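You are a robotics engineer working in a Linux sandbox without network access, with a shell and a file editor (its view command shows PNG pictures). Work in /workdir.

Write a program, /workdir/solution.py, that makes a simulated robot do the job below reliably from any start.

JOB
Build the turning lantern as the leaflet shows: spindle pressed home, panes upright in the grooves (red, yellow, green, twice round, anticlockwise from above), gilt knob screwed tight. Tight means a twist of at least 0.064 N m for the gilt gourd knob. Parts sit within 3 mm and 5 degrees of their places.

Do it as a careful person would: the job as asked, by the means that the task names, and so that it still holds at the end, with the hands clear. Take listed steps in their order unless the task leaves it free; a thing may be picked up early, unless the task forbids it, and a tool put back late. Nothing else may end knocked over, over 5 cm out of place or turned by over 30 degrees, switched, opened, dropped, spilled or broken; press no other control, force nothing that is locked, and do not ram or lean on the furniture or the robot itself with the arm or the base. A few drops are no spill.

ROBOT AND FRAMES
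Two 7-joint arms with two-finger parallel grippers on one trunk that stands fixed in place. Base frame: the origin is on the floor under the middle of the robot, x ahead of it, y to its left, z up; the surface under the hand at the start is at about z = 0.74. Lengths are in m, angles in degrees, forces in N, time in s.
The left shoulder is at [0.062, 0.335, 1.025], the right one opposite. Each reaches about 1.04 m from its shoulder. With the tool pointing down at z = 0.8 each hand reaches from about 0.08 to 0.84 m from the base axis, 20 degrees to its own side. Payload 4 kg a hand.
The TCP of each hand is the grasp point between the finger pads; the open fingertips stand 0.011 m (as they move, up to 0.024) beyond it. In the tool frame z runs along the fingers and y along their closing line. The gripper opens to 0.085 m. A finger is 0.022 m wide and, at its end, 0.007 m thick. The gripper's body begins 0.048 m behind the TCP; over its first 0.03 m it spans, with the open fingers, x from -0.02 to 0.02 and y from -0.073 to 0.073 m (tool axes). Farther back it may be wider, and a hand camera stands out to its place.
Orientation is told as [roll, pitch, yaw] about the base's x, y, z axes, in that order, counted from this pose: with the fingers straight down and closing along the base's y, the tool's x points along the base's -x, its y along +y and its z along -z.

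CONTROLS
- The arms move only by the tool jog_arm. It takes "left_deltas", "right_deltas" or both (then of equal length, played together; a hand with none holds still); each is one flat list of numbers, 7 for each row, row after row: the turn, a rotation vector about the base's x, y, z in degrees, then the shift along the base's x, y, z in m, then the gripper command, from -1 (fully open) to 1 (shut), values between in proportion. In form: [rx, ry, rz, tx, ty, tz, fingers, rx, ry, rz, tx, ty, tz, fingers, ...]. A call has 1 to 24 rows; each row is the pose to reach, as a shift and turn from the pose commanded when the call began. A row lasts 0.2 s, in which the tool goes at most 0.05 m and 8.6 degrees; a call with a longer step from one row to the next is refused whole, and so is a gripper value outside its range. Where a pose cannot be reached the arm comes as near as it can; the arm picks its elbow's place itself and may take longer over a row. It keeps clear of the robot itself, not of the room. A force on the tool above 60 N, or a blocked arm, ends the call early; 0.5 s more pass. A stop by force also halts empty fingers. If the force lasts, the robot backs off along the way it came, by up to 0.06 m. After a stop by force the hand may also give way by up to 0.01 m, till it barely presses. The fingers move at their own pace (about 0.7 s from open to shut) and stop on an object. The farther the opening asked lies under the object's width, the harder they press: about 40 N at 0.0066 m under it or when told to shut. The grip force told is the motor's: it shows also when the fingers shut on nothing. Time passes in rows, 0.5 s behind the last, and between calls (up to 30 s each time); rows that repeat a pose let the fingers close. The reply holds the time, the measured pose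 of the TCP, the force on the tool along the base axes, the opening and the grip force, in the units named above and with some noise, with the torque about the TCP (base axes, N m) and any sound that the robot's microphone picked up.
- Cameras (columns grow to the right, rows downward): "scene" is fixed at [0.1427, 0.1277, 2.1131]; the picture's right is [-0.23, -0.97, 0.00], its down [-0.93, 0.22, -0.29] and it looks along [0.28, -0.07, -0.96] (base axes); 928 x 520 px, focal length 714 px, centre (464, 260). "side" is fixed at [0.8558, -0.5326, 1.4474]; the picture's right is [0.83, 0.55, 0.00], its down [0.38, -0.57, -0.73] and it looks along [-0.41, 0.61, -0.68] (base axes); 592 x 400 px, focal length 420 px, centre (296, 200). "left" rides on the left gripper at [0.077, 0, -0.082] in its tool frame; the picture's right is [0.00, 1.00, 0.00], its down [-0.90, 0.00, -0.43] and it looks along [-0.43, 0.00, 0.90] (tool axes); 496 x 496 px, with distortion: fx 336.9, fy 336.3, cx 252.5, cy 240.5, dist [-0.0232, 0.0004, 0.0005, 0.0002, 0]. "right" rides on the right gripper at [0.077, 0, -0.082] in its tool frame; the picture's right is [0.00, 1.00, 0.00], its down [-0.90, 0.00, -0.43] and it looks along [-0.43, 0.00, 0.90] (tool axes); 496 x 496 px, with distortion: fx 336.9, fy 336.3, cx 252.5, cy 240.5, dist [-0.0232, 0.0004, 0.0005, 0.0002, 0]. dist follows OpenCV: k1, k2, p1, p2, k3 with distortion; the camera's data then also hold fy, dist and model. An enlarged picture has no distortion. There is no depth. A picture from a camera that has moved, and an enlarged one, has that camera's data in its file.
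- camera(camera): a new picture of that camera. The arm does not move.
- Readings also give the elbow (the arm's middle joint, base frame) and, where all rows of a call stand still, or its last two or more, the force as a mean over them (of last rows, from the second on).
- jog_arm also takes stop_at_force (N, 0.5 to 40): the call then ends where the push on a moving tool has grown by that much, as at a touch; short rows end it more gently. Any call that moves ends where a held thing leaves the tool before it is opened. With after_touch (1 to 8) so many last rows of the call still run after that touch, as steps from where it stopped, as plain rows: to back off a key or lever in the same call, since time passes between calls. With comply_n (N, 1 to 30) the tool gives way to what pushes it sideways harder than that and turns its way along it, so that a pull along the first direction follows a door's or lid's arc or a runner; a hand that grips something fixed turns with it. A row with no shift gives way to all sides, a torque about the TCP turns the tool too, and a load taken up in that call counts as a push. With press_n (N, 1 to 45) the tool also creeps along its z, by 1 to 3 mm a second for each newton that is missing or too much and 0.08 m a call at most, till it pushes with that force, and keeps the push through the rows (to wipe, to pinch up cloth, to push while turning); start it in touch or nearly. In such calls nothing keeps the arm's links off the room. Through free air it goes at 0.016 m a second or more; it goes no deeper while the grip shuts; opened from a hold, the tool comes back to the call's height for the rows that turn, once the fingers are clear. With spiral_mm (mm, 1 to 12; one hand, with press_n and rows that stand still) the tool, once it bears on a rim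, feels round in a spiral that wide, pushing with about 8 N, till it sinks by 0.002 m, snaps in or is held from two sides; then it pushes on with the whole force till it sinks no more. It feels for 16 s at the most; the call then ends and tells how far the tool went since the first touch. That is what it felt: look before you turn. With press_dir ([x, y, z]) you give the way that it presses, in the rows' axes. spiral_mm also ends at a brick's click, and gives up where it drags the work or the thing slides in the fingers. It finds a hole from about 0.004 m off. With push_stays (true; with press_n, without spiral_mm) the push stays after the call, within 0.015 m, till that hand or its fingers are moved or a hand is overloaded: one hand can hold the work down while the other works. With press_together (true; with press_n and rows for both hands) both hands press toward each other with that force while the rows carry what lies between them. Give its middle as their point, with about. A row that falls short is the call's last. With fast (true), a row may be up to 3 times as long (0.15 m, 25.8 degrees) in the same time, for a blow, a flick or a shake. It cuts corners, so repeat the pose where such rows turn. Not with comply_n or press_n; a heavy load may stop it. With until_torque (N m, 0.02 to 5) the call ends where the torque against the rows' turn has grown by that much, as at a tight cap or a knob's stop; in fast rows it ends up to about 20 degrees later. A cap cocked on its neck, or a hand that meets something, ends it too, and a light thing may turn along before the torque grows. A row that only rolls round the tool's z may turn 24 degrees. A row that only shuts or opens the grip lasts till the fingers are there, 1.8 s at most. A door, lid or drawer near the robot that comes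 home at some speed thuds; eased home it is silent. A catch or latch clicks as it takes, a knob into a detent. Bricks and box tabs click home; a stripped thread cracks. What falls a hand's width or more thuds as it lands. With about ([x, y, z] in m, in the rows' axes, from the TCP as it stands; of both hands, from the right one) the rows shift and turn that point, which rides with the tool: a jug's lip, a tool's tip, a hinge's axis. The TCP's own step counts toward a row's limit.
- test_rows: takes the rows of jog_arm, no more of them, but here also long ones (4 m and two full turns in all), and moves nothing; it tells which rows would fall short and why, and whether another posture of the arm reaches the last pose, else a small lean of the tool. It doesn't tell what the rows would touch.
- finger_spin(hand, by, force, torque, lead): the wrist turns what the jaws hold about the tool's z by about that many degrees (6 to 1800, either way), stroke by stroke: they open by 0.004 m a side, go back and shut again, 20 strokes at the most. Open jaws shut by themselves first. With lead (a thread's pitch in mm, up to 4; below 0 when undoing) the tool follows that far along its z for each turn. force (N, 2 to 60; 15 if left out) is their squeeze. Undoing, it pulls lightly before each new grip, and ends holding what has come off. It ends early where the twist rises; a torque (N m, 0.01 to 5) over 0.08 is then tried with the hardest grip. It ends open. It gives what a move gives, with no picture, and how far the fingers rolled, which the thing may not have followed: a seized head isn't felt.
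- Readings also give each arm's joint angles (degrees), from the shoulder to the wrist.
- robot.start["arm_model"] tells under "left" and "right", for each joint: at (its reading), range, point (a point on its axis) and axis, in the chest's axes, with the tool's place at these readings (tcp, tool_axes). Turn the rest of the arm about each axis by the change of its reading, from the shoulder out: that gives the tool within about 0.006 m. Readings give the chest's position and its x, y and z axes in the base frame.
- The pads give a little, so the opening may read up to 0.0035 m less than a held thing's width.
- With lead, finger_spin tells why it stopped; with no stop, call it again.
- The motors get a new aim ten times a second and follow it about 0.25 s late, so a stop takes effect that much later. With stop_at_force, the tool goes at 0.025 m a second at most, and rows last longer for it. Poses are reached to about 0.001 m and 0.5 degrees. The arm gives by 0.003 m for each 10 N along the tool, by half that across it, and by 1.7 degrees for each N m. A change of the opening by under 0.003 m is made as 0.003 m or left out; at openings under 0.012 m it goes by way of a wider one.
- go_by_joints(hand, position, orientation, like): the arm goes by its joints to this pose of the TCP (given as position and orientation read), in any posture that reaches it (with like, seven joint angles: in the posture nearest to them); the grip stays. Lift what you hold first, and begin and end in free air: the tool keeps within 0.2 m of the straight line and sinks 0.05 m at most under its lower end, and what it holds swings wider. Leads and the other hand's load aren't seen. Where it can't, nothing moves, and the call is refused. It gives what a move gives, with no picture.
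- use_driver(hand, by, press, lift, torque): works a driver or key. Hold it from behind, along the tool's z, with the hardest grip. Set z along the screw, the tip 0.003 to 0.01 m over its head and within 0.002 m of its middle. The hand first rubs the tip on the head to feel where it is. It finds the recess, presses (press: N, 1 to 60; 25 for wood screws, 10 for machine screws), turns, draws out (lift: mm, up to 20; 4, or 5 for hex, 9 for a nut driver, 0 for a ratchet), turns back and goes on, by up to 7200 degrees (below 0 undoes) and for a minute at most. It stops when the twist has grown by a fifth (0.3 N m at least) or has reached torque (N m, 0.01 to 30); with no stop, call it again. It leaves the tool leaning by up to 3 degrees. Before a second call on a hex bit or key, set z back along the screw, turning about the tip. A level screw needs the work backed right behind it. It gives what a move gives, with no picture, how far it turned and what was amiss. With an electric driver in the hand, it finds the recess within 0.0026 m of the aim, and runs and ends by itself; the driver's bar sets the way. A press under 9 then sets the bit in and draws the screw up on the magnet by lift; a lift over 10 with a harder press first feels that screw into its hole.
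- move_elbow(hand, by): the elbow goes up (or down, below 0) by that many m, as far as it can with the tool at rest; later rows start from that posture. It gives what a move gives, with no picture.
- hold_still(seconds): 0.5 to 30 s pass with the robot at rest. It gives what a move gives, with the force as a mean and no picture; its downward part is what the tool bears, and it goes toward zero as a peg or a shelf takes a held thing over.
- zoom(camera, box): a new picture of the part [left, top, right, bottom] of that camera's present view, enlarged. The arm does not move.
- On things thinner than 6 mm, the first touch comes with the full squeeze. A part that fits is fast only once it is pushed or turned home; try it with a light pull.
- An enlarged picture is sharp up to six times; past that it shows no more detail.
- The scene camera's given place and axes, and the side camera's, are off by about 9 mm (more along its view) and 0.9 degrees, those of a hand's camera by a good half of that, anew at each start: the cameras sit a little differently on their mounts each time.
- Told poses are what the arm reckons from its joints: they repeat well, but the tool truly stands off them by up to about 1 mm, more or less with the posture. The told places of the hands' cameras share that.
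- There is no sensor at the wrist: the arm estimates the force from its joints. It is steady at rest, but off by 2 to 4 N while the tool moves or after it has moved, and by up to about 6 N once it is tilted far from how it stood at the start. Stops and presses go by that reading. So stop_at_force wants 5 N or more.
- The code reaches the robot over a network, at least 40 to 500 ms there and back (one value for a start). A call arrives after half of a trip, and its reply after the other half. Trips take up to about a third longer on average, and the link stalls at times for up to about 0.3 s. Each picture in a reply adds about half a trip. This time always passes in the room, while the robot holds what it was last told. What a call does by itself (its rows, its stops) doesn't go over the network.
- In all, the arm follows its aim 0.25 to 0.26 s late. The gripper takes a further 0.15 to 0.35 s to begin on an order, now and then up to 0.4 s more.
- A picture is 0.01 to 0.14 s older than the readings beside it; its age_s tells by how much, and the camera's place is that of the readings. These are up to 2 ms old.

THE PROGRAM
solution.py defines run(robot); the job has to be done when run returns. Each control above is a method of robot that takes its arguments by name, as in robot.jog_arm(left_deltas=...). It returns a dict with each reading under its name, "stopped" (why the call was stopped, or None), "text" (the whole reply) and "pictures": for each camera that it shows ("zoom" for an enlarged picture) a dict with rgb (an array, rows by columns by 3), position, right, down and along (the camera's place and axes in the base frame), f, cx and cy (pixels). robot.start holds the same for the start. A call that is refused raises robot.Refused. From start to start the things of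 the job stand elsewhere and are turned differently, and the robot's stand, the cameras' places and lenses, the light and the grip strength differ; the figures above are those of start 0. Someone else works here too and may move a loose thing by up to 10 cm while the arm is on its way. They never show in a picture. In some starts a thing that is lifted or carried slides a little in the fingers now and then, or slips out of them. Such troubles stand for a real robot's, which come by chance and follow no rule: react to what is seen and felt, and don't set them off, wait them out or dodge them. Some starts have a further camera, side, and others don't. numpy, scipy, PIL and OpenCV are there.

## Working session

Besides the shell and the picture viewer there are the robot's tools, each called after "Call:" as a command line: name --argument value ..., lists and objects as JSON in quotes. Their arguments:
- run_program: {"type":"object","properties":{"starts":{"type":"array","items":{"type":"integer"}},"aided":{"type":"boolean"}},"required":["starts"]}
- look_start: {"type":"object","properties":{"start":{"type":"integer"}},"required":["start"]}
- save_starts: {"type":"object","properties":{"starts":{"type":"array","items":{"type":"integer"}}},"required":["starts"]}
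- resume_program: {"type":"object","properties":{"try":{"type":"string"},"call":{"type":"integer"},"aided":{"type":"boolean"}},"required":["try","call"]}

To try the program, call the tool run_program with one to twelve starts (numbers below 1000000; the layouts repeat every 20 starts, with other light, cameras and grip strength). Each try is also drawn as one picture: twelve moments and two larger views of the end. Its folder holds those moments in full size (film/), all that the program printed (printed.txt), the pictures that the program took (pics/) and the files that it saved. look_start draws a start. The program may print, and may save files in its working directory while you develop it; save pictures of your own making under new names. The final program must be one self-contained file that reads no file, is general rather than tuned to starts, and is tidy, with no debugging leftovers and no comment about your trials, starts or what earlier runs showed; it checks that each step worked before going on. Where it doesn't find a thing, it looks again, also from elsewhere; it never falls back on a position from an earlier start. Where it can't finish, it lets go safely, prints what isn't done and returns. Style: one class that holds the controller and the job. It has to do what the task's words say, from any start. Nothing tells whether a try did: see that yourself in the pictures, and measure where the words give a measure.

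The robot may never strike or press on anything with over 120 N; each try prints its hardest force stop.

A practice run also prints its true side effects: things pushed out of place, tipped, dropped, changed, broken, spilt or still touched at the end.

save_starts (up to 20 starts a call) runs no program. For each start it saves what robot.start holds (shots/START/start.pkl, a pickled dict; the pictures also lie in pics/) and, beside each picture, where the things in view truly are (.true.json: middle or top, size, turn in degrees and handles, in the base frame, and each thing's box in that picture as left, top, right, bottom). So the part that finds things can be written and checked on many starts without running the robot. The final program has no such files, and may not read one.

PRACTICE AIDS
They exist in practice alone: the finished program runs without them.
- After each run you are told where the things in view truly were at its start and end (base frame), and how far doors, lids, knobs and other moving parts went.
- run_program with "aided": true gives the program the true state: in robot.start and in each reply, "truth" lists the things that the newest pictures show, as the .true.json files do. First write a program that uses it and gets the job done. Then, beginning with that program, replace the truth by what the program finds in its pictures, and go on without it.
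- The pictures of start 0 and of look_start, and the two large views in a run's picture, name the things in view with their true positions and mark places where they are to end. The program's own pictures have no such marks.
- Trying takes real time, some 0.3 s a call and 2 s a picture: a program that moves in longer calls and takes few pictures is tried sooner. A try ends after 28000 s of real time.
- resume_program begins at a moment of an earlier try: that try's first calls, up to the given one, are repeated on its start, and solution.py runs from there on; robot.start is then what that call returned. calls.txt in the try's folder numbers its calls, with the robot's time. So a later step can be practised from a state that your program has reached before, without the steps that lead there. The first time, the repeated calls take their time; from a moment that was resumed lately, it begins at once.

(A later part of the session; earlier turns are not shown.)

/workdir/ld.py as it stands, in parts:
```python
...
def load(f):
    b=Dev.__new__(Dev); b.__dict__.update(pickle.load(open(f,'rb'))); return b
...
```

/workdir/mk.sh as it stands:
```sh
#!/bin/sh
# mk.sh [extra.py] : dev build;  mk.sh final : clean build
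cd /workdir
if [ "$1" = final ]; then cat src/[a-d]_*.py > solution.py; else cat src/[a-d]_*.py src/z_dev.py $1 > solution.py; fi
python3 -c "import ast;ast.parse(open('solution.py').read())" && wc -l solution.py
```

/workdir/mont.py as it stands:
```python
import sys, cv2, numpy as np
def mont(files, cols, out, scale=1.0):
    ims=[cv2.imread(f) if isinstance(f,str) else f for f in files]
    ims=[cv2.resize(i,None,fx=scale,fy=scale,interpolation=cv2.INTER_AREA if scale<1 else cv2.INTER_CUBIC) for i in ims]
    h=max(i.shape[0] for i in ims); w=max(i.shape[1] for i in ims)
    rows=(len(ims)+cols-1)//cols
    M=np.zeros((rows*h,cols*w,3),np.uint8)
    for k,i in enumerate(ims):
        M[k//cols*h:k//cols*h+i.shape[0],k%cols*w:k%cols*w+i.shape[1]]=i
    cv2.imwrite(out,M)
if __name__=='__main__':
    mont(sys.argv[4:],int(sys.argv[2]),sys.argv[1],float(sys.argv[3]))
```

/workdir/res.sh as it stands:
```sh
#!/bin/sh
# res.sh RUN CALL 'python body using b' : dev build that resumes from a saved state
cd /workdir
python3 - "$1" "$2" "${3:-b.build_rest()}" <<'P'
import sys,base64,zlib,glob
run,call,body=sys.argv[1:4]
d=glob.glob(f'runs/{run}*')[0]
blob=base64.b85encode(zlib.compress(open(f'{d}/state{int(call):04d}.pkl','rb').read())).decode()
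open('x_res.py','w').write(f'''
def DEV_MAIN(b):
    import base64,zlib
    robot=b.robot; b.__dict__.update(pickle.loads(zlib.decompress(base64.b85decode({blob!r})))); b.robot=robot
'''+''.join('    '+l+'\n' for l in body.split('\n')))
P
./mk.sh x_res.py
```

```bash
cd /workdir && ls runs; tail -n 60 runs/015_start0/printed.txt | cut -c1-900; tail -12 runs/015_start0/calls.txt | cut -c1-200
```

```text
002_start0
003_start0
004_start0
005_start0
006_start0
007_start0
008_start20
008_start21
008_start22
008_start23
008_start24
008_start25
008_start26
008_start27
008_start28
008_start29
009_start0
010_start0
011_start0
012_start0
013_start0
014_start0
015_start0
 360  809.7      {'fingers rolled': 860.0, 'strokes': 6}
time_s: 809.7
left_position: [0.4842, 0.0079, 0.9634]
left_orientation: [0.1, 0.6, -53.1]
 561, 0.2881, 1.3211]
right_position: [0.46, -0.3994, 1.0998]
right_orientation: [0.0, -0.1, 90.2]
right_wrist_force: [-0.5, -1.0, -0.5]
right_mean force: [-0.53, -1.0, -0.56]
right_ft_torque: [0.18, -0.07, 0.09]
right_opening: 0.0851
right_gripper_force: 0.1
right_joint angles: [-20.1, 13.4, -13.2, 81.6, 2.9, 85.4, -82.7]
right_elbow: [0.1482, -0.3681, 1.4339]
chest position: [0.0001, 0.0001, 1.0247]
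chest axes: [[1.0, 0.0, 0.0], [0.0, 1.0, 0.0], [0.0, 0.0, 1.0]]
fingers rolled: 860.0
strokes: 6
 361  870.5   fin l 0 {'by': 1800, 'force': 15, 'torque': 0.1, 'lead': 1.0} [484.0 8.5 964.8|0.3 -0.1 -53.4] w41.6 F [0.9, 0.9, -0.9] j3 -55 j7 170 
 361  870.5      {'fingers rolled': 720.0, 'strokes': 5}
time_s: 870.5
left_position: [0.484, 0.0085, 0.9648]
left_orientation: [0.3, -0.1, -53.4]
 [0.3481, 0.2871, 1.329]
right_position: [0.46, -0.3994, 1.0998]
right_orientation: [0.0, -0.1, 90.2]
right_wrist_force: [-0.9, 0.0, 0.2]
right_mean force: [-0.91, 0.05, 0.21]
right_ft_torque: [0.06, -0.27, 0.05]
right_opening: 0.0851
right_gripper_force: 0.0
right_joint angles: [-20.1, 13.4, -13.1, 81.6, 2.9, 85.4, -82.7]
right_elbow: [0.1482, -0.3681, 1.4339]
chest position: [0.0001, 0.0001, 1.0247]
chest axes: [[1.0, 0.0, 0.0], [0.0, 1.0, 0.0], [0.0, 0.0, 1.0]]
fingers rolled: 720.0
strokes: 5
 362  930.3   fin l 0 {'by': 1800, 'force': 15, 'torque': 0.1, 'lead': 1.0} [483.1 8.0 970.4|-0.3 -0.1 126.7] w17.6 F [1.4, 0.5, -0.6] j3 -11 j7 10 STOP hut on nothing
 362  930.3      {'fingers rolled': 540.0, 'strokes': 4}
time_s: 930.3
left_position: [0.4831, 0.008, 0.9704]
left_orientation: [-0.3, -0.1, 126.7] on: [0.46, -0.3994, 1.0998]
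right_orientation: [0.0, -0.1, 90.2]
right_wrist_force: [-0.7, -0.5, 0.0]
right_mean force: [-0.57, -0.36, 0.02]
right_ft_torque: [0.13, -0.23, 0.13]
right_opening: 0.0851
right_gripper_force: 0.0
right_joint angles: [-20.1, 13.4, -13.1, 81.6, 2.9, 85.4, -82.7]
right_elbow: [0.1482, -0.3681, 1.4339]
chest position: [0.0001, 0.0001, 1.0247]
chest axes: [[1.0, 0.0, 0.0], [0.0, 1.0, 0.0], [0.0, 0.0, 1.0]]
fingers rolled: 540.0
strokes: 4
stopped: the grip shut on nothing
 363  931.8   jog l 2  [483.1 8.0 970.3|-0.3 -0.1 126.7] w40.0 F [1.2, 0.6, -1.1] j3 -11 j7 10 
 364  932.9   jog l 2  [483.0 8.9 1016.7|-0.3 -0.0 126.7] w40.0 F [0.5, 0.8, -0.4] j3 -11 j7 11 
 365  932.9   fit#142 knob [483.5 8.0 931.0|-0.4 0.2 66.7] step [-0.2, -0.4, 1.0, -0.4, 0.2, 0.0] sup 0.59 n500 t0.5
 365  932.9 SEATED knob 0
                                                                                                                                                                                                                                                                                                                                                                                                                                                                                                                                                                                                                                                                                                                                                                                                                                                                                                                                    
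354 734.6 s jog_arm
355 738.5 s jog_arm
356 738.7 s zoom
357 739.6 s zoom
358 742.3 s jog_arm
359 746.1 s jog_arm
360 809.7 s finger_spin
361 870.5 s finger_spin
362 930.3 s finger_spin
363 931.8 s jog_arm
364 932.9 s jog_arm
365 933.1 s zoom
```

```bash
cd /workdir && grep -n "" runs/015_start0/printed.txt | sed -n '1,400p' | cut -c1-200 | grep -n -E "^[0-9]+: +3(4[5-9]|5[0-9]|60) " | cut -d: -f3- ; ls runs/015_start0/*.pkl | grep state; python3 - <<'P'
import pickle
s=pickle.load(open('/workdir/shots/0/start.pkl','rb'))
for j in s['arm_model']['left']['joints'] if 'joints' in s['arm_model']['left'] else [s['arm_model']['left']]: print(j)
P
```

```text
 345  718.1   jog l 15  [472.1 263.1 778.9|-0.5 60.1 60.0] w27.5 F [-0.7, -4.1, 1.9] [-47, 91, -72, 76, 26, 82, 106] 
 346  720.6   jog l 9 {'stop_at_force': 7} [472.4 262.4 763.5|-0.1 59.7 59.7] w27.5 F [-0.9, -3.3, 2.6] [-46, 92, -71, 75, 27, 82, 107] 
 347  722.1   jog l 2  [472.4 262.4 763.5|0.8 59.8 60.5] w39.6 F [-1.0, -3.4, 2.3] [-46, 92, -71, 75, 26, 82, 107] 
 348  723.2   jog l 2  [473.0 262.0 808.2|0.1 59.8 59.9] w39.6 F [-0.5, -3.2, 1.0] [-46, 88, -73, 77, 24, 83, 104] 
 349  725.9   jog l 10  [464.7 250.7 812.8|0.2 0.1 59.8] w44.5 F [1.2, -0.5, -2.0] j3 -58 j7 61 
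 350  725.9   fit#135 knob [458.2 240.2 754.5|-47.1 90.0 0.0] step [2.5, -1.4, 0.0, 0.0, 0.0, -12.9] sup 0.26 n483 t0.3
 350  725.9   fit#136 knob [464.1 248.3 740.0|0.0 0.0 -120.0] step [1.9, 0.1, 0.0, 0.0, 0.0, 0.0] sup 0.62 n464 t0.1
 350  725.9   fit#137 knob [464.1 248.3 740.0|0.0 0.0 0.0] step [-1.4, -2.2, 0.0, 0.0, 0.0, 0.0] sup 0.63 n464 t0.1
 351  728.2   jog l 2  [464.4 248.3 807.1|-0.3 0.0 60.3] w44.5 F [2.0, 0.7, -0.8] j3 -57 j7 59 
 352  730.9   jog l 10 {'stop_at_force': 9} [463.9 248.5 766.6|0.3 0.2 59.9] w44.5 F [0.3, 0.6, 0.1] j3 -53 j7 56 
 353  732.9   jog l 2  [463.9 248.8 766.7|0.3 0.2 59.9] w27.5 F [0.2, 0.3, 0.0] j3 -53 j7 56 
 354  734.6   jog l 5  [464.0 248.6 790.7|0.3 0.2 59.9] w27.5 F [1.3, -0.9, -1.7] j3 -55 j7 58 
 355  738.5   jog l 16  [483.2 8.0 981.9|-0.2 -0.3 86.7] w27.5 F [1.3, -0.2, -1.0] j3 -54 j7 31 
 356  738.5   fit#138 base [483.3 8.4 740.0|0.0 0.0 116.7] step [0.2, 0.1, -0.0, -0.0, 0.0, -0.0] sup 0.63 n500 t0.5
 357  738.5   fit#139 knob HELD [-0.8 -0.2 -25.8|-0.7 0.2 -60.0] step [-0.6, -0.1, 0.8, -0.2, 0.7, 0.0] sup 0.65 n800 t0.4
 357  738.5   fit#140 knob HELD [-0.9 -0.2 -25.8|-0.8 0.1 -60.0] step [-0.7, -0.2, 0.9, -0.3, 0.8, 0.0] sup 0.65 n800 t0.4
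 357  738.5   fit#141 roof [483.8 7.8 886.5|-0.0 -0.1 56.8] step [0.1, 0.0, 0.5, 0.2, -0.2, -0.0] sup 0.56 n755 t0.6
 358  742.3   jog l 2  [483.6 7.8 972.1|0.3 -0.4 86.7] w27.5 F [1.1, -0.3, -0.3] j3 -54 j7 30 
 359  746.1   jog l 18 {'stop_at_force': 6} [484.2 8.3 963.0|0.2 -0.4 86.7] w27.5 F [0.7, -0.2, 0.0] j3 -54 j7 30 STOP  row 16 (left hand): the force on the tool changed
 360  809.7   fin l 0 {'by': 1800, 'force': 15, 'torque': 0.1, 'lead': 1.0} [484.2 7.9 963.4|0.1 0.6 -53.1] w41.6 F [1.6, -0.6, -1.2] j3 -57 j7 168 
 360  809.7      {'fingers rolled': 860.0, 'strokes': 6}
runs/015_start0/state0300.pkl
runs/015_start0/state0316.pkl
{'at': [20.02, 23.52, -20.18, 75.14, 8.0, 82.66, 140.33], 'range': [[-175.0, 175.0], [-126.0, 126.0], [-175.0, 175.0], [2.0, 145.0], [-175.0, 175.0], [-117.0, 117.0], [-175.0, 175.0]], 'point': [[0.06, 0.33, -0.1284], [0.0618, 0.335, 0.0], [0.1429, 0.3123, 0.1929], [0.2178, 0.2786, 0.3867], [0.373, 0.1417, 0.3611], [0.4538, 0.0745, 0.3477], [0.4539, 0.0744, 0.1802]], 'axis': [[0.0, 0.0, -1.0], [0.3424, 0.9396, 0.0], [0.3749, -0.1366, 0.9169], [0.6186, 0.7736, -0.1377], [0.7636, -0.6331, -0.1268], [0.6383, 0.7698, 0.0005], [0.001, -0.0002, -1.0]], 'slides': [False, False, False, False, False, False, False], 'tcp': [0.454, 0.0743, 0.0382], 'tool_axes': [[-1.0, -0.0001, -0.001], [-0.0001, 1.0, -0.0002], [0.001, -0.0002, -1.0]]}
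```

```bash
cd /workdir && ./res.sh 015 316 'b.read(robot.start); arm=b.arms[0]; k=b.knob; k.parent=None; k.local=pose((0.4838,0.0078,0.937)); arm.grip=1-2*0.020/0.085
def see():
    f=b.measure([b.look_at(arm,k)],k,(1.5,1.5,4,2,2,0)); k.local=f.pose
    b.measure([b.look_at(arm,b.roof)],b.roof,(1,1,1,0.5,0.5,3))
see()
for i in range(9):
    r=b.call("finger_spin",hand="left",by=360,force=10,torque=0.08,lead=1.2)
    print("TORQUE",r["left_ft_torque"],r["stopped"],r["left_gripper_force"])
    see()
    if r["stopped"]: break
    arm.grip=1-2*arm.opening/0.085
    b.move(arm,raised(arm.local,k.local[2,3]+0.026-arm.local[2,3]))
print(r["text"][-300:])'
```

```text
1521 solution.py
```

Call:
resume_program --try "015_start0" --call 359

```text
start 0: the program ran to its end; ended at 926 s after 21 calls; force stops 0; side effects: lantern knob is still touched; picture: runs/016_start0/film.png
truly, at the start (base frame, m): lantern base middle [0.482, 0.007, 0.758], turned -93.0 degrees; battery tea light middle [0.292, -0.008, 0.757], turned -157.0 degrees; battery tea light middle [0.408, 0.17, 0.757], turned 96.0 degrees; battery tea light middle [0.311, 0.118, 0.757], turned 123.0 degrees; paper carp wheel middle [0.397, -0.214, 0.768], turned 144.0 degrees; grooved lantern post middle [0.584, 0.356, 0.818], turned -90.0 degrees; grooved lantern post middle [0.583, 0.301, 0.818], turned -90.0 degrees; grooved lantern post middle [0.583, 0.246, 0.818], turned -90.0 degrees; grooved lantern post middle [0.644, 0.356, 0.818], turned -90.0 degrees; grooved lantern post middle [0.643, 0.301, 0.818], turned -90.0 degrees; grooved lantern post middle [0.643, 0.246, 0.818], turned -90.0 degrees; red lantern pane middle [0.52, -0.246, 0.798], turned -68.0 degrees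; yellow lantern pane middle [0.556, -0.335, 0.798], turned -68.0 degrees; green lantern pane middle [0.571, -0.225, 0.798], turned -68.0 degrees; red lantern pane middle [0.607, -0.314, 0.798], turned -68.0 degrees; yellow lantern pane middle [0.622, -0.205, 0.798], turned -68.0 degrees
truly, at the end (base frame, m): lantern base middle [0.483, 0.008, 0.758], turned -93.0 degrees; battery tea light middle [0.47, 0.034, 0.772], turned 170.0 degrees; battery tea light middle [0.467, -0.016, 0.772], turned 95.0 degrees; battery tea light middle [0.514, 0.006, 0.772], turned 44.0 degrees; paper carp wheel middle [0.483, 0.008, 0.829], turned 171.0 degrees; grooved lantern post middle [0.544, -0.031, 0.828], turned -33.0 degrees; grooved lantern post middle [0.418, -0.025, 0.829], turned -153.0 degrees; grooved lantern post middle [0.479, -0.064, 0.828], turned -93.0 degrees; grooved lantern post middle [0.487, 0.081, 0.829], turned 87.0 degrees; grooved lantern post middle [0.548, 0.041, 0.828], turned 27.0 degrees; grooved lantern post middle [0.422, 0.048, 0.829], turned 147.0 degrees; red lantern pane middle [0.548, 0.005, 0.83], turned -94.0 degrees; yellow lantern pane middle [0.519, 0.063, 0.83], turned -33.0 degrees; green lantern pane middle [0.512, -0.049, 0.83], turned 27.0 degrees; red lantern pane middle [0.418, 0.012, 0.83], turned 87.0 degrees; yellow lantern pane middle [0.448, -0.046, 0.83], turned -33.0 degrees
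```

```bash
cd /workdir && cut -c1-260 runs/016_start0/printed.txt
```

```text
 317  645.5   fit#118 knob [484.4 7.2 937.7|-0.8 -0.2 0.0] step [0.6, -0.6, 0.7, -0.8, -0.2, 0.0] sup 0.62 n500 t0.5
 318  645.5   fit#119 roof [484.2 8.2 886.6|-0.1 0.0 56.9] step [0.6, 0.2, 0.6, 0.1, -0.1, 0.1] sup 0.63 n500 t0.5
 319  780.1   fin l 0 {'by': 360, 'force': 10, 'torque': 0.08, 'lead': 1.2} [485.0 8.4 963.8|0.0 -1.2 86.7] w41.6 F [0.6, 0.1, -0.6] j3 -35 j7 38 
 319  780.1      {'fingers rolled': 360.0, 'strokes': 4}
TORQUE [0.13, 0.14, -0.1] None 0.1
 320  780.1   fit#120 knob [484.0 7.5 936.6|-0.7 0.0 -0.0] step [-0.4, 0.3, -1.1, 0.1, 0.3, 0.0] sup 0.64 n500 t0.5
 321  780.1   fit#121 roof [484.0 8.0 886.6|-0.0 -0.0 56.5] step [0.4, 0.3, 0.6, 0.2, -0.1, -0.3] sup 0.65 n500 t0.5
 322  783.0   jog l 2  [484.9 8.4 962.1|0.0 -1.2 86.7] w41.6 F [0.8, 0.1, -0.4] j3 -35 j7 38 
 323  815.6   fin l 0 {'by': 360, 'force': 10, 'torque': 0.08, 'lead': 1.2} [484.9 7.7 965.1|0.0 -1.5 86.8] w41.6 F [1.1, 0.6, -0.4] j3 -28 j7 42 
 323  815.6      {'fingers rolled': 360.0, 'strokes': 4}
TORQUE [-0.04, 0.26, -0.02] None 0.1
 324  815.6   fit#122 knob [484.1 7.8 935.1|-0.8 -0.1 -0.0] step [0.1, 0.4, -1.5, -0.1, -0.1, 0.0] sup 0.67 n500 t0.5
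 325  815.6   fit#123 roof [484.1 8.2 886.4|-0.1 0.0 56.9] step [0.5, 0.3, 0.4, 0.2, -0.1, 0.0] sup 0.63 n500 t0.5
 326  818.4   jog l 2  [485.0 7.9 961.0|0.0 -1.5 86.8] w41.6 F [1.0, 0.6, -0.2] j3 -28 j7 42 
 327  851.4   fin l 0 {'by': 360, 'force': 10, 'torque': 0.08, 'lead': 1.2} [485.5 8.3 964.0|-0.5 -1.5 86.4] w41.6 F [1.3, 0.5, -0.8] j3 -24 j7 44 
 327  851.4      {'fingers rolled': 360.0, 'strokes': 4}
TORQUE [0.02, 0.28, 0.02] None 0.0
 328  851.4   fit#124 knob [483.7 7.4 934.2|-1.0 -0.1 -0.0] step [-0.4, -0.5, -0.9, -0.2, 0.0, 0.0] sup 0.68 n500 t0.4
 329  851.4   fit#125 roof [483.6 7.9 886.4|-0.1 -0.0 56.3] step [0.1, 0.5, 0.4, 0.2, -0.1, -0.5] sup 0.64 n500 t0.5
 330  854.1   jog l 2  [485.4 8.4 960.6|-0.5 -1.5 86.4] w41.6 F [0.6, 0.5, -0.1] j3 -24 j7 44 
 331  886.9   fin l 0 {'by': 360, 'force': 10, 'torque': 0.08, 'lead': 1.2} [483.8 8.6 966.0|-0.5 -2.0 86.4] w41.6 F [0.6, 1.5, -1.5] j3 -22 j7 44 
 331  886.9      {'fingers rolled': 360.0, 'strokes': 4}
TORQUE [-0.14, 0.16, -0.03] None 0.0
 332  886.9   fit#126 knob [483.2 7.6 933.4|-1.0 -0.0 -0.0] step [-0.4, 0.3, -0.9, -0.1, 0.1, 0.0] sup 0.66 n500 t0.5
 333  886.9   fit#127 roof [483.3 8.2 886.5|-0.1 0.0 56.3] step [0.2, 0.9, 0.5, 0.2, -0.1, -0.5] sup 0.64 n500 t0.5
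 334  889.6   jog l 2  [483.9 8.4 959.0|-0.5 -2.1 86.4] w41.6 F [0.3, 0.3, 0.1] j3 -22 j7 44 
 335  925.2   fin l 0 {'by': 360, 'force': 10, 'torque': 0.08, 'lead': 1.2} [483.9 6.0 971.3|-0.7 -1.2 125.9] w17.6 F [2.0, -0.6, -0.2] j3 -12 j7 10 STOP hut on nothing
 335  925.2      {'fingers rolled': 320.0, 'strokes': 3}
TORQUE [0.06, 0.24, -0.06] the grip shut on nothing 39.6
 336  925.2   fit#128 knob [483.7 6.7 933.3|-0.6 -0.3 0.0] step [0.4, -0.9, -0.1, 0.4, -0.3, 0.0] sup 0.62 n429 t0.5
 337  925.2   fit#129 roof [483.2 7.8 886.4|-0.2 0.1 57.4] step [-0.3, 0.8, 0.4, 0.1, 0.0, 0.6] sup 0.66 n500 t0.6
1
right_gripper_force: 0.1
right_joint angles: [-20.1, 13.4, -13.1, 81.6, 2.9, 85.4, -82.7]
right_elbow: [0.148, -0.3679, 1.434]
chest position: [0.0001, 0.0001, 1.0247]
chest axes: [[1.0, 0.0, 0.0], [0.0, 1.0, 0.0], [0.0, 0.0, 1.0]]
fingers rolled: 320.0
strokes: 3
stopped: the grip shut on nothing
                                                                                                                                                                                                                                                                    
```

```bash
cd /workdir && python3 mont.py /tmp/m.png 3 0.6 runs/016_start0/fit118a.jpg runs/016_start0/fit124a.jpg runs/016_start0/fit126a.jpg runs/016_start0/fit128a.jpg runs/016_start0/fit127a.jpg runs/016_start0/fit129a.jpg; ls runs/016_start0 runs/016_start0/film
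```

```text
runs/016_start0:
calls.txt
film
film.png
fit118.pkl
fit118a.jpg
fit119.pkl
fit119a.jpg
fit120.pkl
fit120a.jpg
fit121.pkl
fit121a.jpg
fit122.pkl
fit122a.jpg
fit123.pkl
fit123a.jpg
fit124.pkl
fit124a.jpg
fit125.pkl
fit125a.jpg
fit126.pkl
fit126a.jpg
fit127.pkl
fit127a.jpg
fit128.pkl
fit128a.jpg
fit129.pkl
fit129a.jpg
pics
printed.txt
solution.py

runs/016_start0/film:
00_614s.png
01_649s.png
02_649s.png
03_685s.png
04_722s.png
05_722s.png
06_780s.png
07_780s.png
08_851s.png
09_925s.png
10_925s.png
11_926s.png
```

View /tmp/m.png

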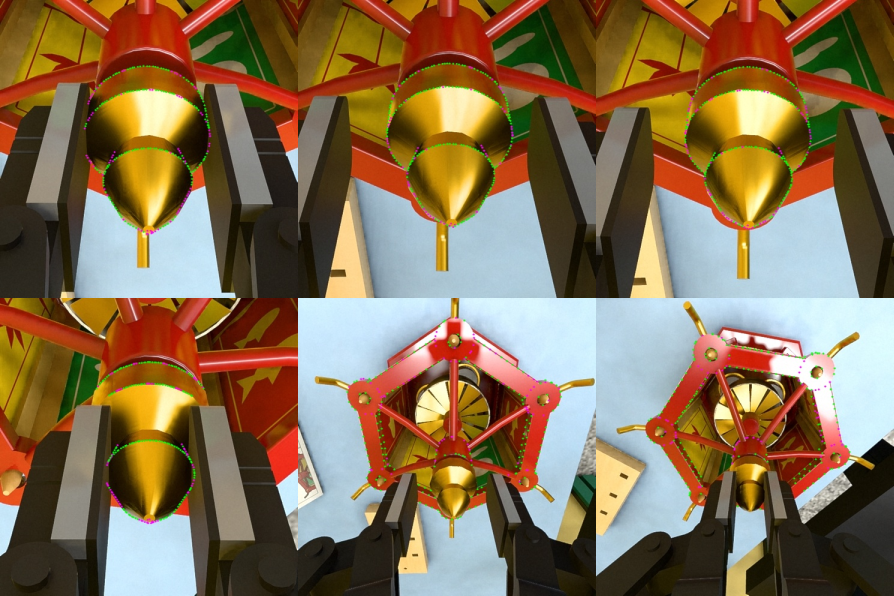

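```bash
cd /workdir && tail -8 runs/016_start0/calls.txt; ./res.sh 015 316 'b.read(robot.start); arm=b.arms[0]; k=b.knob; k.parent=None; k.local=pose((0.4835,0.0078,0.9334)); arm.grip=1-2*0.0416/0.085
def see():
    f=b.measure([b.look_at(arm,k)],k,(1.5,1.5,4,2,2,0)); k.local=f.pose
see()
for kw in [dict(by=90,force=10),dict(by=90,force=10,lead=1.0),dict(by=90,force=25,lead=1.0),dict(by=180,force=10),dict(by=180,force=10,lead=1.0),dict(by=180,force=25,lead=1.0),dict(by=180,force=25,lead=1.0),dict(by=180,force=25,lead=1.0),dict(by=180,force=25,lead=1.0),dict(by=180,force=25,lead=1.0)]:
    arm.grip=1-2*0.0416/0.085
    b.move(arm,pose(k.local[:3,3]+(0,0,0.026),(0,0,87)))
    r=b.call("finger_spin",hand="left",torque=0.08,**kw)
    print("TORQUE",r["left_ft_torque"],r["stopped"],r["left_gripper_force"])
    see()
    if r["stopped"]: break
print(r["text"][-100:])'
```

```text
373 854.1 s jog_arm
374 886.9 s finger_spin
375 887.1 s zoom
376 887.8 s zoom
377 889.6 s jog_arm
378 925.2 s finger_spin
379 925.4 s zoom
380 926.2 s zoom
1520 solution.py
```

Call:
resume_program --try "016_start0" --call 377

```text
start 0: the program ran to its end; ended at 987 s after 19 calls; force stops 0; side effects: none; picture: runs/017_start0/film.png
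truly, at the start (base frame, m): lantern base middle [0.482, 0.007, 0.758], turned -93.0 degrees; battery tea light middle [0.292, -0.008, 0.757], turned -157.0 degrees; battery tea light middle [0.408, 0.17, 0.757], turned 96.0 degrees; battery tea light middle [0.311, 0.118, 0.757], turned 123.0 degrees; paper carp wheel middle [0.397, -0.214, 0.768], turned 144.0 degrees; grooved lantern post middle [0.584, 0.356, 0.818], turned -90.0 degrees; grooved lantern post middle [0.583, 0.301, 0.818], turned -90.0 degrees; grooved lantern post middle [0.583, 0.246, 0.818], turned -90.0 degrees; grooved lantern post middle [0.644, 0.356, 0.818], turned -90.0 degrees; grooved lantern post middle [0.643, 0.301, 0.818], turned -90.0 degrees; grooved lantern post middle [0.643, 0.246, 0.818], turned -90.0 degrees; red lantern pane middle [0.52, -0.246, 0.798], turned -68.0 degrees; yellow lantern pane middle [0.556, -0.335, 0.798], turned -68.0 degrees; green lantern pane middle [0.571, -0.225, 0.798], turned -68.0 degrees; red lantern pane middle [0.607, -0.314, 0.798], turned -68.0 degrees; yellow lantern pane middle [0.622, -0.205, 0.798], turned -68.0 degrees
truly, at the end (base frame, m): lantern base middle [0.483, 0.008, 0.758], turned -93.0 degrees; battery tea light middle [0.47, 0.034, 0.772], turned 170.0 degrees; battery tea light middle [0.467, -0.016, 0.772], turned 95.0 degrees; battery tea light middle [0.514, 0.006, 0.772], turned 44.0 degrees; paper carp wheel middle [0.483, 0.008, 0.829], turned 171.0 degrees; grooved lantern post middle [0.544, -0.032, 0.828], turned -33.0 degrees; grooved lantern post middle [0.418, -0.024, 0.828], turned -153.0 degrees; grooved lantern post middle [0.479, -0.064, 0.828], turned -94.0 degrees; grooved lantern post middle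 [0.487, 0.081, 0.828], turned 87.0 degrees; grooved lantern post middle [0.548, 0.041, 0.828], turned 27.0 degrees; grooved lantern post middle [0.422, 0.049, 0.828], turned 146.0 degrees; red lantern pane middle [0.548, 0.005, 0.83], turned -94.0 degrees; yellow lantern pane middle [0.519, 0.063, 0.83], turned -34.0 degrees; green lantern pane middle [0.512, -0.05, 0.83], turned 26.0 degrees; red lantern pane middle [0.418, 0.012, 0.83], turned 86.0 degrees; yellow lantern pane middle [0.448, -0.046, 0.83], turned -33.0 degrees
```

```bash
cd /workdir && cut -c1-260 runs/017_start0/printed.txt
```

```text
 317  645.5   fit#118 knob [483.5 7.8 933.3|-0.7 -0.0 0.0] step [-0.0, 0.0, -0.1, -0.7, -0.0, 0.0] sup 0.68 n500 t0.5
 318  891.5   jog l 2  [483.2 8.0 960.1|-0.2 -0.1 86.9] w41.6 F [0.6, 0.6, 0.0] j3 -22 j7 45 
 319  899.5   fin l 0 {'torque': 0.08, 'by': 90, 'force': 10} [483.8 8.0 960.0|-0.1 -0.1 -2.9] w41.6 F [-0.3, 0.1, 0.0] j3 -44 j7 124 
 319  899.5      {'fingers rolled': 90.0, 'strokes': 2}
TORQUE [-0.04, -0.03, -0.03] None 0.1
 320  899.5   fit#119 knob [483.2 7.9 932.6|-0.1 0.8 -0.0] step [-0.2, 0.1, -0.7, 0.6, 0.8, 0.0] sup 0.68 n500 t0.5
 321  903.6   jog l 13  [483.0 7.9 958.1|0.3 0.1 87.1] w41.6 F [1.5, 0.7, -0.9] j3 -22 j7 45 
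 322  911.5   fin l 0 {'torque': 0.08, 'by': 90, 'force': 10, 'lead': 1.0} [483.5 8.3 957.8|0.2 0.1 -3.1] w41.6 F [0.0, 0.2, -1.2] j3 -44 j7 125 
 322  911.5      {'fingers rolled': 90.0, 'strokes': 2}
TORQUE [0.06, 0.09, -0.25] None 0.0
 323  911.5   fit#120 knob [482.5 8.0 932.5|0.1 1.0 -0.0] step [-0.7, 0.1, -0.2, 0.2, 0.2, 0.0] sup 0.66 n500 t0.5
 324  915.9   jog l 14  [482.4 8.1 959.0|-0.1 -0.1 87.1] w41.6 F [-0.1, 1.5, -0.5] j3 -22 j7 45 
 325  923.8   fin l 0 {'torque': 0.08, 'by': 90, 'force': 25, 'lead': 1.0} [482.5 9.3 959.1|-0.0 -0.2 -3.2] w41.6 F [1.2, -0.3, 0.1] j3 -44 j7 125 
 325  923.8      {'fingers rolled': 90.0, 'strokes': 2}
TORQUE [0.09, 0.21, -0.12] None 0.0
 326  923.8   fit#121 knob [482.7 8.7 932.2|0.1 0.9 -0.0] step [0.2, 0.7, -0.2, -0.0, -0.1, 0.0] sup 0.67 n500 t0.5
 327  928.1   jog l 14  [482.7 8.3 957.7|0.1 -0.1 87.3] w41.6 F [0.0, -0.4, -0.2] j3 -22 j7 45 
 328  947.2   fin l 0 {'torque': 0.08, 'by': 180, 'force': 10} [483.3 9.7 957.8|0.1 -0.2 87.3] w41.6 F [0.5, 0.4, -1.1] j3 -21 j7 45 
 328  947.2      {'fingers rolled': 180.0, 'strokes': 3}
TORQUE [-0.03, 0.06, -0.18] None 0.1
 329  947.2   fit#122 knob [483.3 8.0 932.1|-0.9 0.2 -0.0] step [0.6, -0.7, -0.1, -1.0, -0.7, 0.0] sup 0.63 n500 t0.5
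 330  949.2   jog l 2  [482.5 7.1 958.3|-0.1 -0.2 87.0] w41.6 F [0.5, 0.7, -1.3] j3 -21 j7 45 
 331  968.5   fin l 0 {'torque': 0.08, 'by': 180, 'force': 10, 'lead': 1.0} [483.3 6.5 958.1|-0.4 -0.2 87.2] w41.6 F [0.9, 0.1, -0.9] j3 -21 j7 45 
 331  968.5      {'fingers rolled': 180.0, 'strokes': 3}
TORQUE [0.01, 0.18, -0.1] None 0.1
 332  968.5   fit#123 knob [483.3 7.3 931.4|-0.9 0.1 0.0] step [0.1, -0.6, -0.7, -0.0, -0.1, 0.0] sup 0.65 n500 t0.5
 333  970.5   jog l 2  [483.7 7.7 957.1|0.2 0.2 86.7] w41.6 F [0.3, 0.7, -0.3] j3 -21 j7 46 
 334  986.8   fin l 0 {'torque': 0.08, 'by': 180, 'force': 25, 'lead': 1.0} [484.5 8.1 957.1|0.4 0.1 42.4] w41.6 F [0.1, 0.2, -0.9] j3 -32 j7 85 STOP at the wrist rose to the torque asked for
 334  986.8      {'fingers rolled': 88.0, 'strokes': 3}
TORQUE [-0.02, 0.06, -0.08] the twist at the wrist rose to the torque asked for 0.0
 335  986.8   fit#124 knob [483.4 7.4 930.7|-0.7 0.6 -0.0] step [0.1, 0.1, -0.7, 0.2, 0.5, 0.0] sup 0.63 n500 t0.5
, 1.0]]
fingers rolled: 88.0
strokes: 3
stopped: the twist at the wrist rose to the torque asked for
                                                                                                                                                                                                                                                                    
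```

```bash
cd /workdir && tail -3 runs/017_start0/calls.txt; ./res.sh 015 316 'b.read(robot.start); arm=b.arms[0]; k=b.knob; k.parent=None; k.local=pose((0.4835,0.0078,0.9307)); arm.grip=1-2*0.0416/0.085
def see():
    f=b.measure([b.look_at(arm,k)],k,(1.5,1.5,4,2,2,0)); k.local=f.pose
    b.measure([b.look_at(arm,b.roof)],b.roof,(1,1,1,0.5,0.5,8))
for tq in (0.06,0.08,0.1,0.1,0.13,0.17,0.22,0.3,0.45):
    arm.grip=1-2*0.0416/0.085
    b.move(arm,pose(k.local[:3,3]+(0,0,0.026),(0,0,87)))
    r=b.call("finger_spin",hand="left",torque=tq,by=90,force=20,lead=1.0)
    print("TORQUE",tq,r["stopped"],r.get("heard"))
    see()
'
```

```text
394 970.5 s jog_arm
395 986.8 s finger_spin
396 987.0 s zoom
1519 solution.py
```

Call:
resume_program --try "017_start0" --call 396

```text
start 0: the program ran to its end; ended at 1126 s after 36 calls; force stops 0; side effects: none; picture: runs/018_start0/film.png
truly, at the start (base frame, m): lantern base middle [0.482, 0.007, 0.758], turned -93.0 degrees; battery tea light middle [0.292, -0.008, 0.757], turned -157.0 degrees; battery tea light middle [0.408, 0.17, 0.757], turned 96.0 degrees; battery tea light middle [0.311, 0.118, 0.757], turned 123.0 degrees; paper carp wheel middle [0.397, -0.214, 0.768], turned 144.0 degrees; grooved lantern post middle [0.584, 0.356, 0.818], turned -90.0 degrees; grooved lantern post middle [0.583, 0.301, 0.818], turned -90.0 degrees; grooved lantern post middle [0.583, 0.246, 0.818], turned -90.0 degrees; grooved lantern post middle [0.644, 0.356, 0.818], turned -90.0 degrees; grooved lantern post middle [0.643, 0.301, 0.818], turned -90.0 degrees; grooved lantern post middle [0.643, 0.246, 0.818], turned -90.0 degrees; red lantern pane middle [0.52, -0.246, 0.798], turned -68.0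 degrees; yellow lantern pane middle [0.556, -0.335, 0.798], turned -68.0 degrees; green lantern pane middle [0.571, -0.225, 0.798], turned -68.0 degrees; red lantern pane middle [0.607, -0.314, 0.798], turned -68.0 degrees; yellow lantern pane middle [0.622, -0.205, 0.798], turned -68.0 degrees
truly, at the end (base frame, m): lantern base middle [0.484, 0.008, 0.758], turned -114.0 degrees; battery tea light middle [0.48, 0.038, 0.772], turned 151.0 degrees; battery tea light middle [0.46, -0.01, 0.772], turned 77.0 degrees; battery tea light middle [0.512, -0.003, 0.772], turned 25.0 degrees; paper carp wheel middle [0.484, 0.009, 0.829], turned 154.0 degrees; grooved lantern post middle [0.526, -0.051, 0.828], turned -54.0 degrees; grooved lantern post middle [0.411, 0.001, 0.829], turned -174.0 degrees; grooved lantern post middle [0.454, -0.058, 0.828], turned -114.0 degrees; grooved lantern post middle [0.514, 0.075, 0.828], turned 66.0 degrees; grooved lantern post middle [0.557, 0.016, 0.829], turned 6.0 degrees; grooved lantern post middle [0.441, 0.068, 0.828], turned 126.0 degrees; red lantern pane middle [0.543, -0.019, 0.83], turned -114.0 degrees; yellow lantern pane middle [0.537, 0.047, 0.83], turned -54.0 degrees; green lantern pane middle [0.491, -0.056, 0.83], turned 6.0 degrees; red lantern pane middle [0.424, 0.035, 0.83], turned 66.0 degrees; yellow lantern pane middle [0.431, -0.03, 0.83], turned -54.0 degrees
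```

```bash
cd /workdir; cut -c1-220 runs/018_start0/printed.txt
```

```text
 317  989.2   jog l 7  [483.4 7.6 957.1|0.2 0.0 87.1] w41.6 F [0.3, 0.0, 0.0] j3 -21 j7 45 
 318 1001.9   fin l 0 {'torque': 0.06, 'by': 90, 'force': 20, 'lead': 1.0} [483.4 7.7 957.4|0.1 0.0 80.1] w41.6 F [-0.2, 1.1, -0.3] j3 -23 j7 52 STOP at the wrist rose to the torque asked for
 318 1001.9      {'fingers rolled': 2.0, 'strokes': 2}
TORQUE 0.06 the twist at the wrist rose to the torque asked for None
 319 1001.9   fit#118 knob [483.4 7.0 931.7|-0.9 0.2 -0.0] step [-0.1, -0.8, 1.0, -0.9, 0.2, 0.0] sup 0.63 n500 t0.5
 320 1001.9   fit#119 roof [483.6 7.5 886.7|-0.1 -0.0 53.3] step [-0.3, 0.3, 0.7, 0.2, -0.1, -3.5] sup 0.63 n500 t0.6
 321 1004.8   jog l 2  [483.1 6.7 957.8|0.1 0.0 87.2] w41.6 F [0.4, 1.1, -0.4] j3 -21 j7 45 
 322 1016.8   fin l 0 {'torque': 0.08, 'by': 90, 'force': 20, 'lead': 1.0} [483.2 6.5 958.2|0.0 0.0 81.0] w41.6 F [0.3, -0.5, -0.5] j3 -22 j7 51 STOP at the wrist rose to the torque asked for
 322 1016.8      {'fingers rolled': 3.0, 'strokes': 2}
TORQUE 0.08 the twist at the wrist rose to the torque asked for None
 323 1016.8   fit#120 knob [483.4 7.1 931.5|-0.8 0.3 -0.0] step [-0.0, 0.1, -0.2, 0.0, 0.1, 0.0] sup 0.65 n500 t0.5
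 324 1016.8   fit#121 roof [483.6 7.6 886.5|-0.1 -0.0 52.5] step [-0.2, 0.4, 0.5, 0.2, -0.1, -4.4] sup 0.64 n500 t0.5
 325 1019.6   jog l 2  [483.3 6.6 957.9|0.1 0.0 87.4] w41.6 F [1.0, 0.0, -0.2] j3 -21 j7 45 
 326 1032.0   fin l 0 {'torque': 0.1, 'by': 90, 'force': 20, 'lead': 1.0} [483.4 6.1 958.2|0.0 0.0 80.4] w41.6 F [0.7, 0.2, 0.5] j3 -23 j7 51 STOP at the wrist rose to the torque asked for
 326 1032.0      {'fingers rolled': 3.0, 'strokes': 2}
TORQUE 0.1 the twist at the wrist rose to the torque asked for None
 327 1032.0   fit#122 knob [483.5 7.2 931.6|-0.7 0.3 -0.0] step [0.1, 0.1, 0.1, 0.1, -0.0, 0.0] sup 0.65 n500 t0.5
 328 1032.0   fit#123 roof [483.7 7.8 886.4|-0.1 -0.0 51.6] step [0.1, 0.4, 0.4, 0.2, -0.1, -5.3] sup 0.64 n500 t0.5
 329 1034.8   jog l 2  [483.6 7.3 958.1|0.1 0.0 86.9] w41.6 F [0.6, 0.2, -1.0] j3 -21 j7 46 
 330 1047.1   fin l 0 {'torque': 0.1, 'by': 90, 'force': 20, 'lead': 1.0} [483.7 7.4 958.5|0.0 -0.1 81.0] w41.6 F [0.1, -0.2, -0.2] j3 -22 j7 51 STOP at the wrist rose to the torque asked for
 330 1047.1      {'fingers rolled': 3.0, 'strokes': 2}
TORQUE 0.1 the twist at the wrist rose to the torque asked for None
 331 1047.1   fit#124 knob [483.6 7.6 931.8|-0.7 0.4 -0.0] step [0.0, 0.3, 0.2, -0.0, 0.1, 0.0] sup 0.65 n500 t0.5
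 332 1047.1   fit#125 roof [483.7 8.2 886.7|-0.1 -0.0 51.7] step [0.4, 0.6, 0.7, 0.2, -0.1, -5.2] sup 0.65 n500 t0.5
 333 1050.0   jog l 2  [483.8 7.5 958.2|0.0 -0.1 87.3] w41.6 F [-0.2, 0.5, -1.2] j3 -21 j7 45 
 334 1061.7   fin l 0 {'torque': 0.13, 'by': 90, 'force': 20, 'lead': 1.0} [483.6 7.4 958.5|0.0 0.0 79.4] w41.6 F [0.3, 0.5, -0.3] j3 -23 j7 52 STOP at the wrist rose to the torque asked for
 334 1061.7      {'fingers rolled': 3.0, 'strokes': 2}
TORQUE 0.13 the twist at the wrist rose to the torque asked for None
 335 1061.7   fit#126 knob [483.7 7.7 931.7|-0.9 0.4 -0.0] step [0.1, 0.2, -0.1, -0.1, -0.0, 0.0] sup 0.64 n500 t0.5
 336 1061.7   fit#127 roof [483.8 8.2 886.6|-0.1 -0.0 51.5] step [0.4, 0.5, 0.6, 0.2, -0.1, -5.4] sup 0.65 n500 t0.5
 337 1064.7   jog l 3  [483.7 7.6 958.4|0.0 -0.1 87.3] w41.6 F [0.0, 0.1, -0.6] j3 -21 j7 45 
 338 1077.1   fin l 0 {'torque': 0.17, 'by': 90, 'force': 20, 'lead': 1.0} [483.7 7.2 958.7|-0.1 0.0 79.1] w41.6 F [-0.1, 0.0, -0.2] j3 -23 j7 52 STOP at the wrist rose to the torque asked for
 338 1077.1      {'fingers rolled': 2.0, 'strokes': 2}
TORQUE 0.17 the twist at the wrist rose to the torque asked for None
 339 1077.1   fit#128 knob [483.8 7.4 931.7|-0.8 0.3 -0.0] step [0.1, -0.3, 0.0, 0.1, -0.1, 0.0] sup 0.64 n500 t0.6
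 340 1077.1   fit#129 roof [484.0 8.0 886.6|-0.1 -0.1 50.3] step [0.4, 0.2, 0.6, 0.2, -0.1, -6.5] sup 0.67 n500 t0.6
 341 1080.3   jog l 3  [483.8 7.3 958.6|0.0 0.0 86.9] w41.6 F [0.2, -0.4, -0.4] j3 -21 j7 46 
 342 1092.5   fin l 0 {'torque': 0.22, 'by': 90, 'force': 20, 'lead': 1.0} [483.9 7.1 957.9|0.0 0.0 77.5] w41.6 F [0.3, 0.2, -0.2] j3 -23 j7 54 STOP at the wrist rose to the torque asked for
 342 1092.5      {'fingers rolled': 2.0, 'strokes': 2}
TORQUE 0.22 the twist at the wrist rose to the torque asked for None
 343 1092.5   fit#130 knob [484.0 7.2 931.6|-0.8 0.5 -0.0] step [0.2, -0.2, -0.1, 0.0, 0.1, 0.0] sup 0.64 n500 t0.6
 344 1092.5   fit#131 roof [484.1 7.7 886.6|-0.1 -0.0 48.6] step [0.1, -0.0, 0.6, 0.2, -0.1, -8.2] sup 0.65 n500 t0.6
 345 1095.7   jog l 3  [484.0 7.4 957.8|0.0 0.0 86.8] w41.6 F [-0.1, 0.9, -0.8] j3 -21 j7 46 
 346 1108.2   fin l 0 {'torque': 0.3, 'by': 90, 'force': 20, 'lead': 1.0} [483.7 7.0 958.1|-0.1 0.0 75.7] w41.6 F [0.7, -0.2, 0.3] j3 -24 j7 55 STOP at the wrist rose to the torque asked for
 346 1108.2      {'fingers rolled': 2.0, 'strokes': 2}
TORQUE 0.3 the twist at the wrist rose to the torque asked for None
 347 1108.2   fit#132 knob [484.0 7.3 931.4|-0.9 0.4 -0.0] step [-0.0, 0.1, -0.2, -0.2, -0.1, 0.0] sup 0.62 n500 t0.5
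 348 1108.2   fit#133 roof [484.1 7.7 886.6|-0.1 -0.1 47.8] step [0.2, -0.0, 0.6, 0.2, -0.1, -9.0] sup 0.65 n500 t0.6
 349 1111.4   jog l 3  [483.9 7.4 957.8|0.0 0.0 87.2] w41.6 F [0.3, -0.2, -0.1] j3 -21 j7 45 
 350 1124.4   fin l 0 {'torque': 0.45, 'by': 90, 'force': 20, 'lead': 1.0} [483.8 7.5 958.0|-0.2 0.0 61.4] w41.6 F [1.1, -0.5, 0.2] j3 -27 j7 68 STOP at the wrist rose to the torque asked for
 350 1124.4      {'fingers rolled': 17.0, 'strokes': 2}
TORQUE 0.45 the twist at the wrist rose to the torque asked for None
 351 1124.4   fit#134 knob [483.9 7.2 931.7|-0.7 0.4 -0.0] step [-0.1, -0.0, 0.3, 0.2, 0.0, 0.0] sup 0.61 n500 t0.5
 352 1124.4   fit#135 roof [484.1 7.9 886.1|-0.2 0.0 48.9] step [0.3, 0.2, 0.1, 0.0, -0.0, -7.9] sup 0.19 n500 t0.6
                                                                                                                                                                                                                            
```

```bash
cd /workdir && sed -n 222,300p src/d_class.py
```

```text
                view = self.look(arm)
                sightings += [(score, frame, kind) for kind in {thing.kind for thing in missing}
                              for score, frame in spot(view, kind, count=5)]
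                self.assign(wanted, sightings, 0.66)
        self.assign(wanted, sightings, 0.45)

    def assign(self, wanted, sightings, least):
        """Gives things the best sightings that do not lie in other things."""
        for thing in wanted:
            thing.local = None
        for score, frame, kind in sorted(sightings, key=lambda item: -item[0]):
            thing = next((thing for thing in wanted if thing.kind == kind and thing.local is None), None)
            if thing is None or score < least or any(apart(frame, place) < 0.02 for place in thing.wrong):
                continue
            points = apply(frame, TEMPLATES[kind].regions[0][1] * (0.6 * MM, 0.6 * MM, 0) + (0, 0, 0.01))
            points = np.vstack([points, points.mean(0)])
            if gaps(points[None], 0, self.standing())[0] > 0:
                thing.local = frame

    def find_base(self, view, spread):
        """Fits the base to a view without knowing how it is turned."""
        guess = spot(view, "base", where(self.base)[:2, 3], 0.22, 0.002, 1)[0][1]
        return max((self.measure([view], self.base, spread, guess @ spin(yaw)) for yaw in (0, 60)),
                   key=lambda found: found.support)

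    def calibrate(self, arm):
        """Finds how the hand's camera sits on its mount, from views of the base."""
        stands = ((-110, 0.0, 0.19), (-110, 0.07, 0.25), (-30, -0.05, 0.19), (40, 0.0, 0.26), (110, 0.04, 0.19))
        shots = []
        for roll, aside, height in stands[::-arm.side]:
            centre = where(self.base)[:3, 3]
            bearing = np.degrees(np.arctan2(*(centre - arm.shoulder)[1::-1]))
            hand = pose(centre, (0, 0, bearing + 180 + roll)) @ shift(0, aside, height)
            while self.clearance(within_reach(arm, hand[None]), arm.opening)[0] < 0.03 and hand[2, 3] < 1.1:
                hand = shift(-0.01, 0, 0.01) @ hand
            self.travel(arm, hand)
            view = self.look_at(arm, self.base, margin=0.03)
            found = self.find_base(view, (6, 6, 9, 0.7, 0.7, 3))
            if found.support > SUPPORT:
                self.put(self.base, grounded(found.pose))
                shots.append((view, found.pose))
        return self.solve_mount(arm, shots) if len(shots) >= 4 else False

    def solve_mount(self, arm, shots):
        """The mount and the base's place that explain all views; tells whether they agree."""
        base, pairs = where(self.base), []
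        for view, frame in shots:
            frame = frame @ spin(120 * round((yaw_of(base) - yaw_of(frame)) / 120))
            pairs.append((view, matches(view, frame, outline(view, SHAPES["base"], frame), 2.0)))

        def unpack(values):
            return (CAMERA @ twist(values[:6] * (MM, MM, MM, 1, 1, 1)),
                    base @ twist([values[6] * MM, values[7] * MM, 0, 0, 0, values[8]]))

        def errors(values):
            mount, frame = unpack(values)
            for view, _ in pairs:
                view.frame = view.hand @ mount
            return [misfit(view, frame, match) * np.sqrt(match.weight) for view, match in pairs]

        values = np.zeros(9)
        for scale in (10, 1):
            values = least_squares(lambda v: np.concatenate(errors(v)), values, loss="soft_l1", f_scale=scale).x
        if max(np.percentile(np.abs(error), 70) for error in errors(values)) > 1.0:
            return False
        arm.mount, self.base.local = unpack(values)
        return True

    def locate_rack(self, arm, rack):
        """Measures a rack with what stands in it."""
        frame = where(rack)
        bearing = np.degrees(np.arctan2(*(frame[:3, 3] - arm.shoulder)[1::-1]))
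        stands = [pose(frame[:3, 3], (0, 0, bearing + yaw)) @ shift(-0.03, 0, 0.27) for yaw in range(60, 301, 30)]
        stands = within_reach(arm, np.array(stands))
        self.travel(arm, stands[self.rate(arm, stands, 0.085).argmax()], 0.085)
        view = self.look_at(arm, rack, *self.inside(rack), margin=0.03)
        guesses = [frame] + [seen for _, seen in spot(view, rack.kind, frame[:2, 3], 0.22, count=1)]
        found = max((self.measure([view], rack, (18, 18, 0, 0, 0, 6), guess, whole=True) for guess in guesses),
                    key=lambda result: result.support)
```

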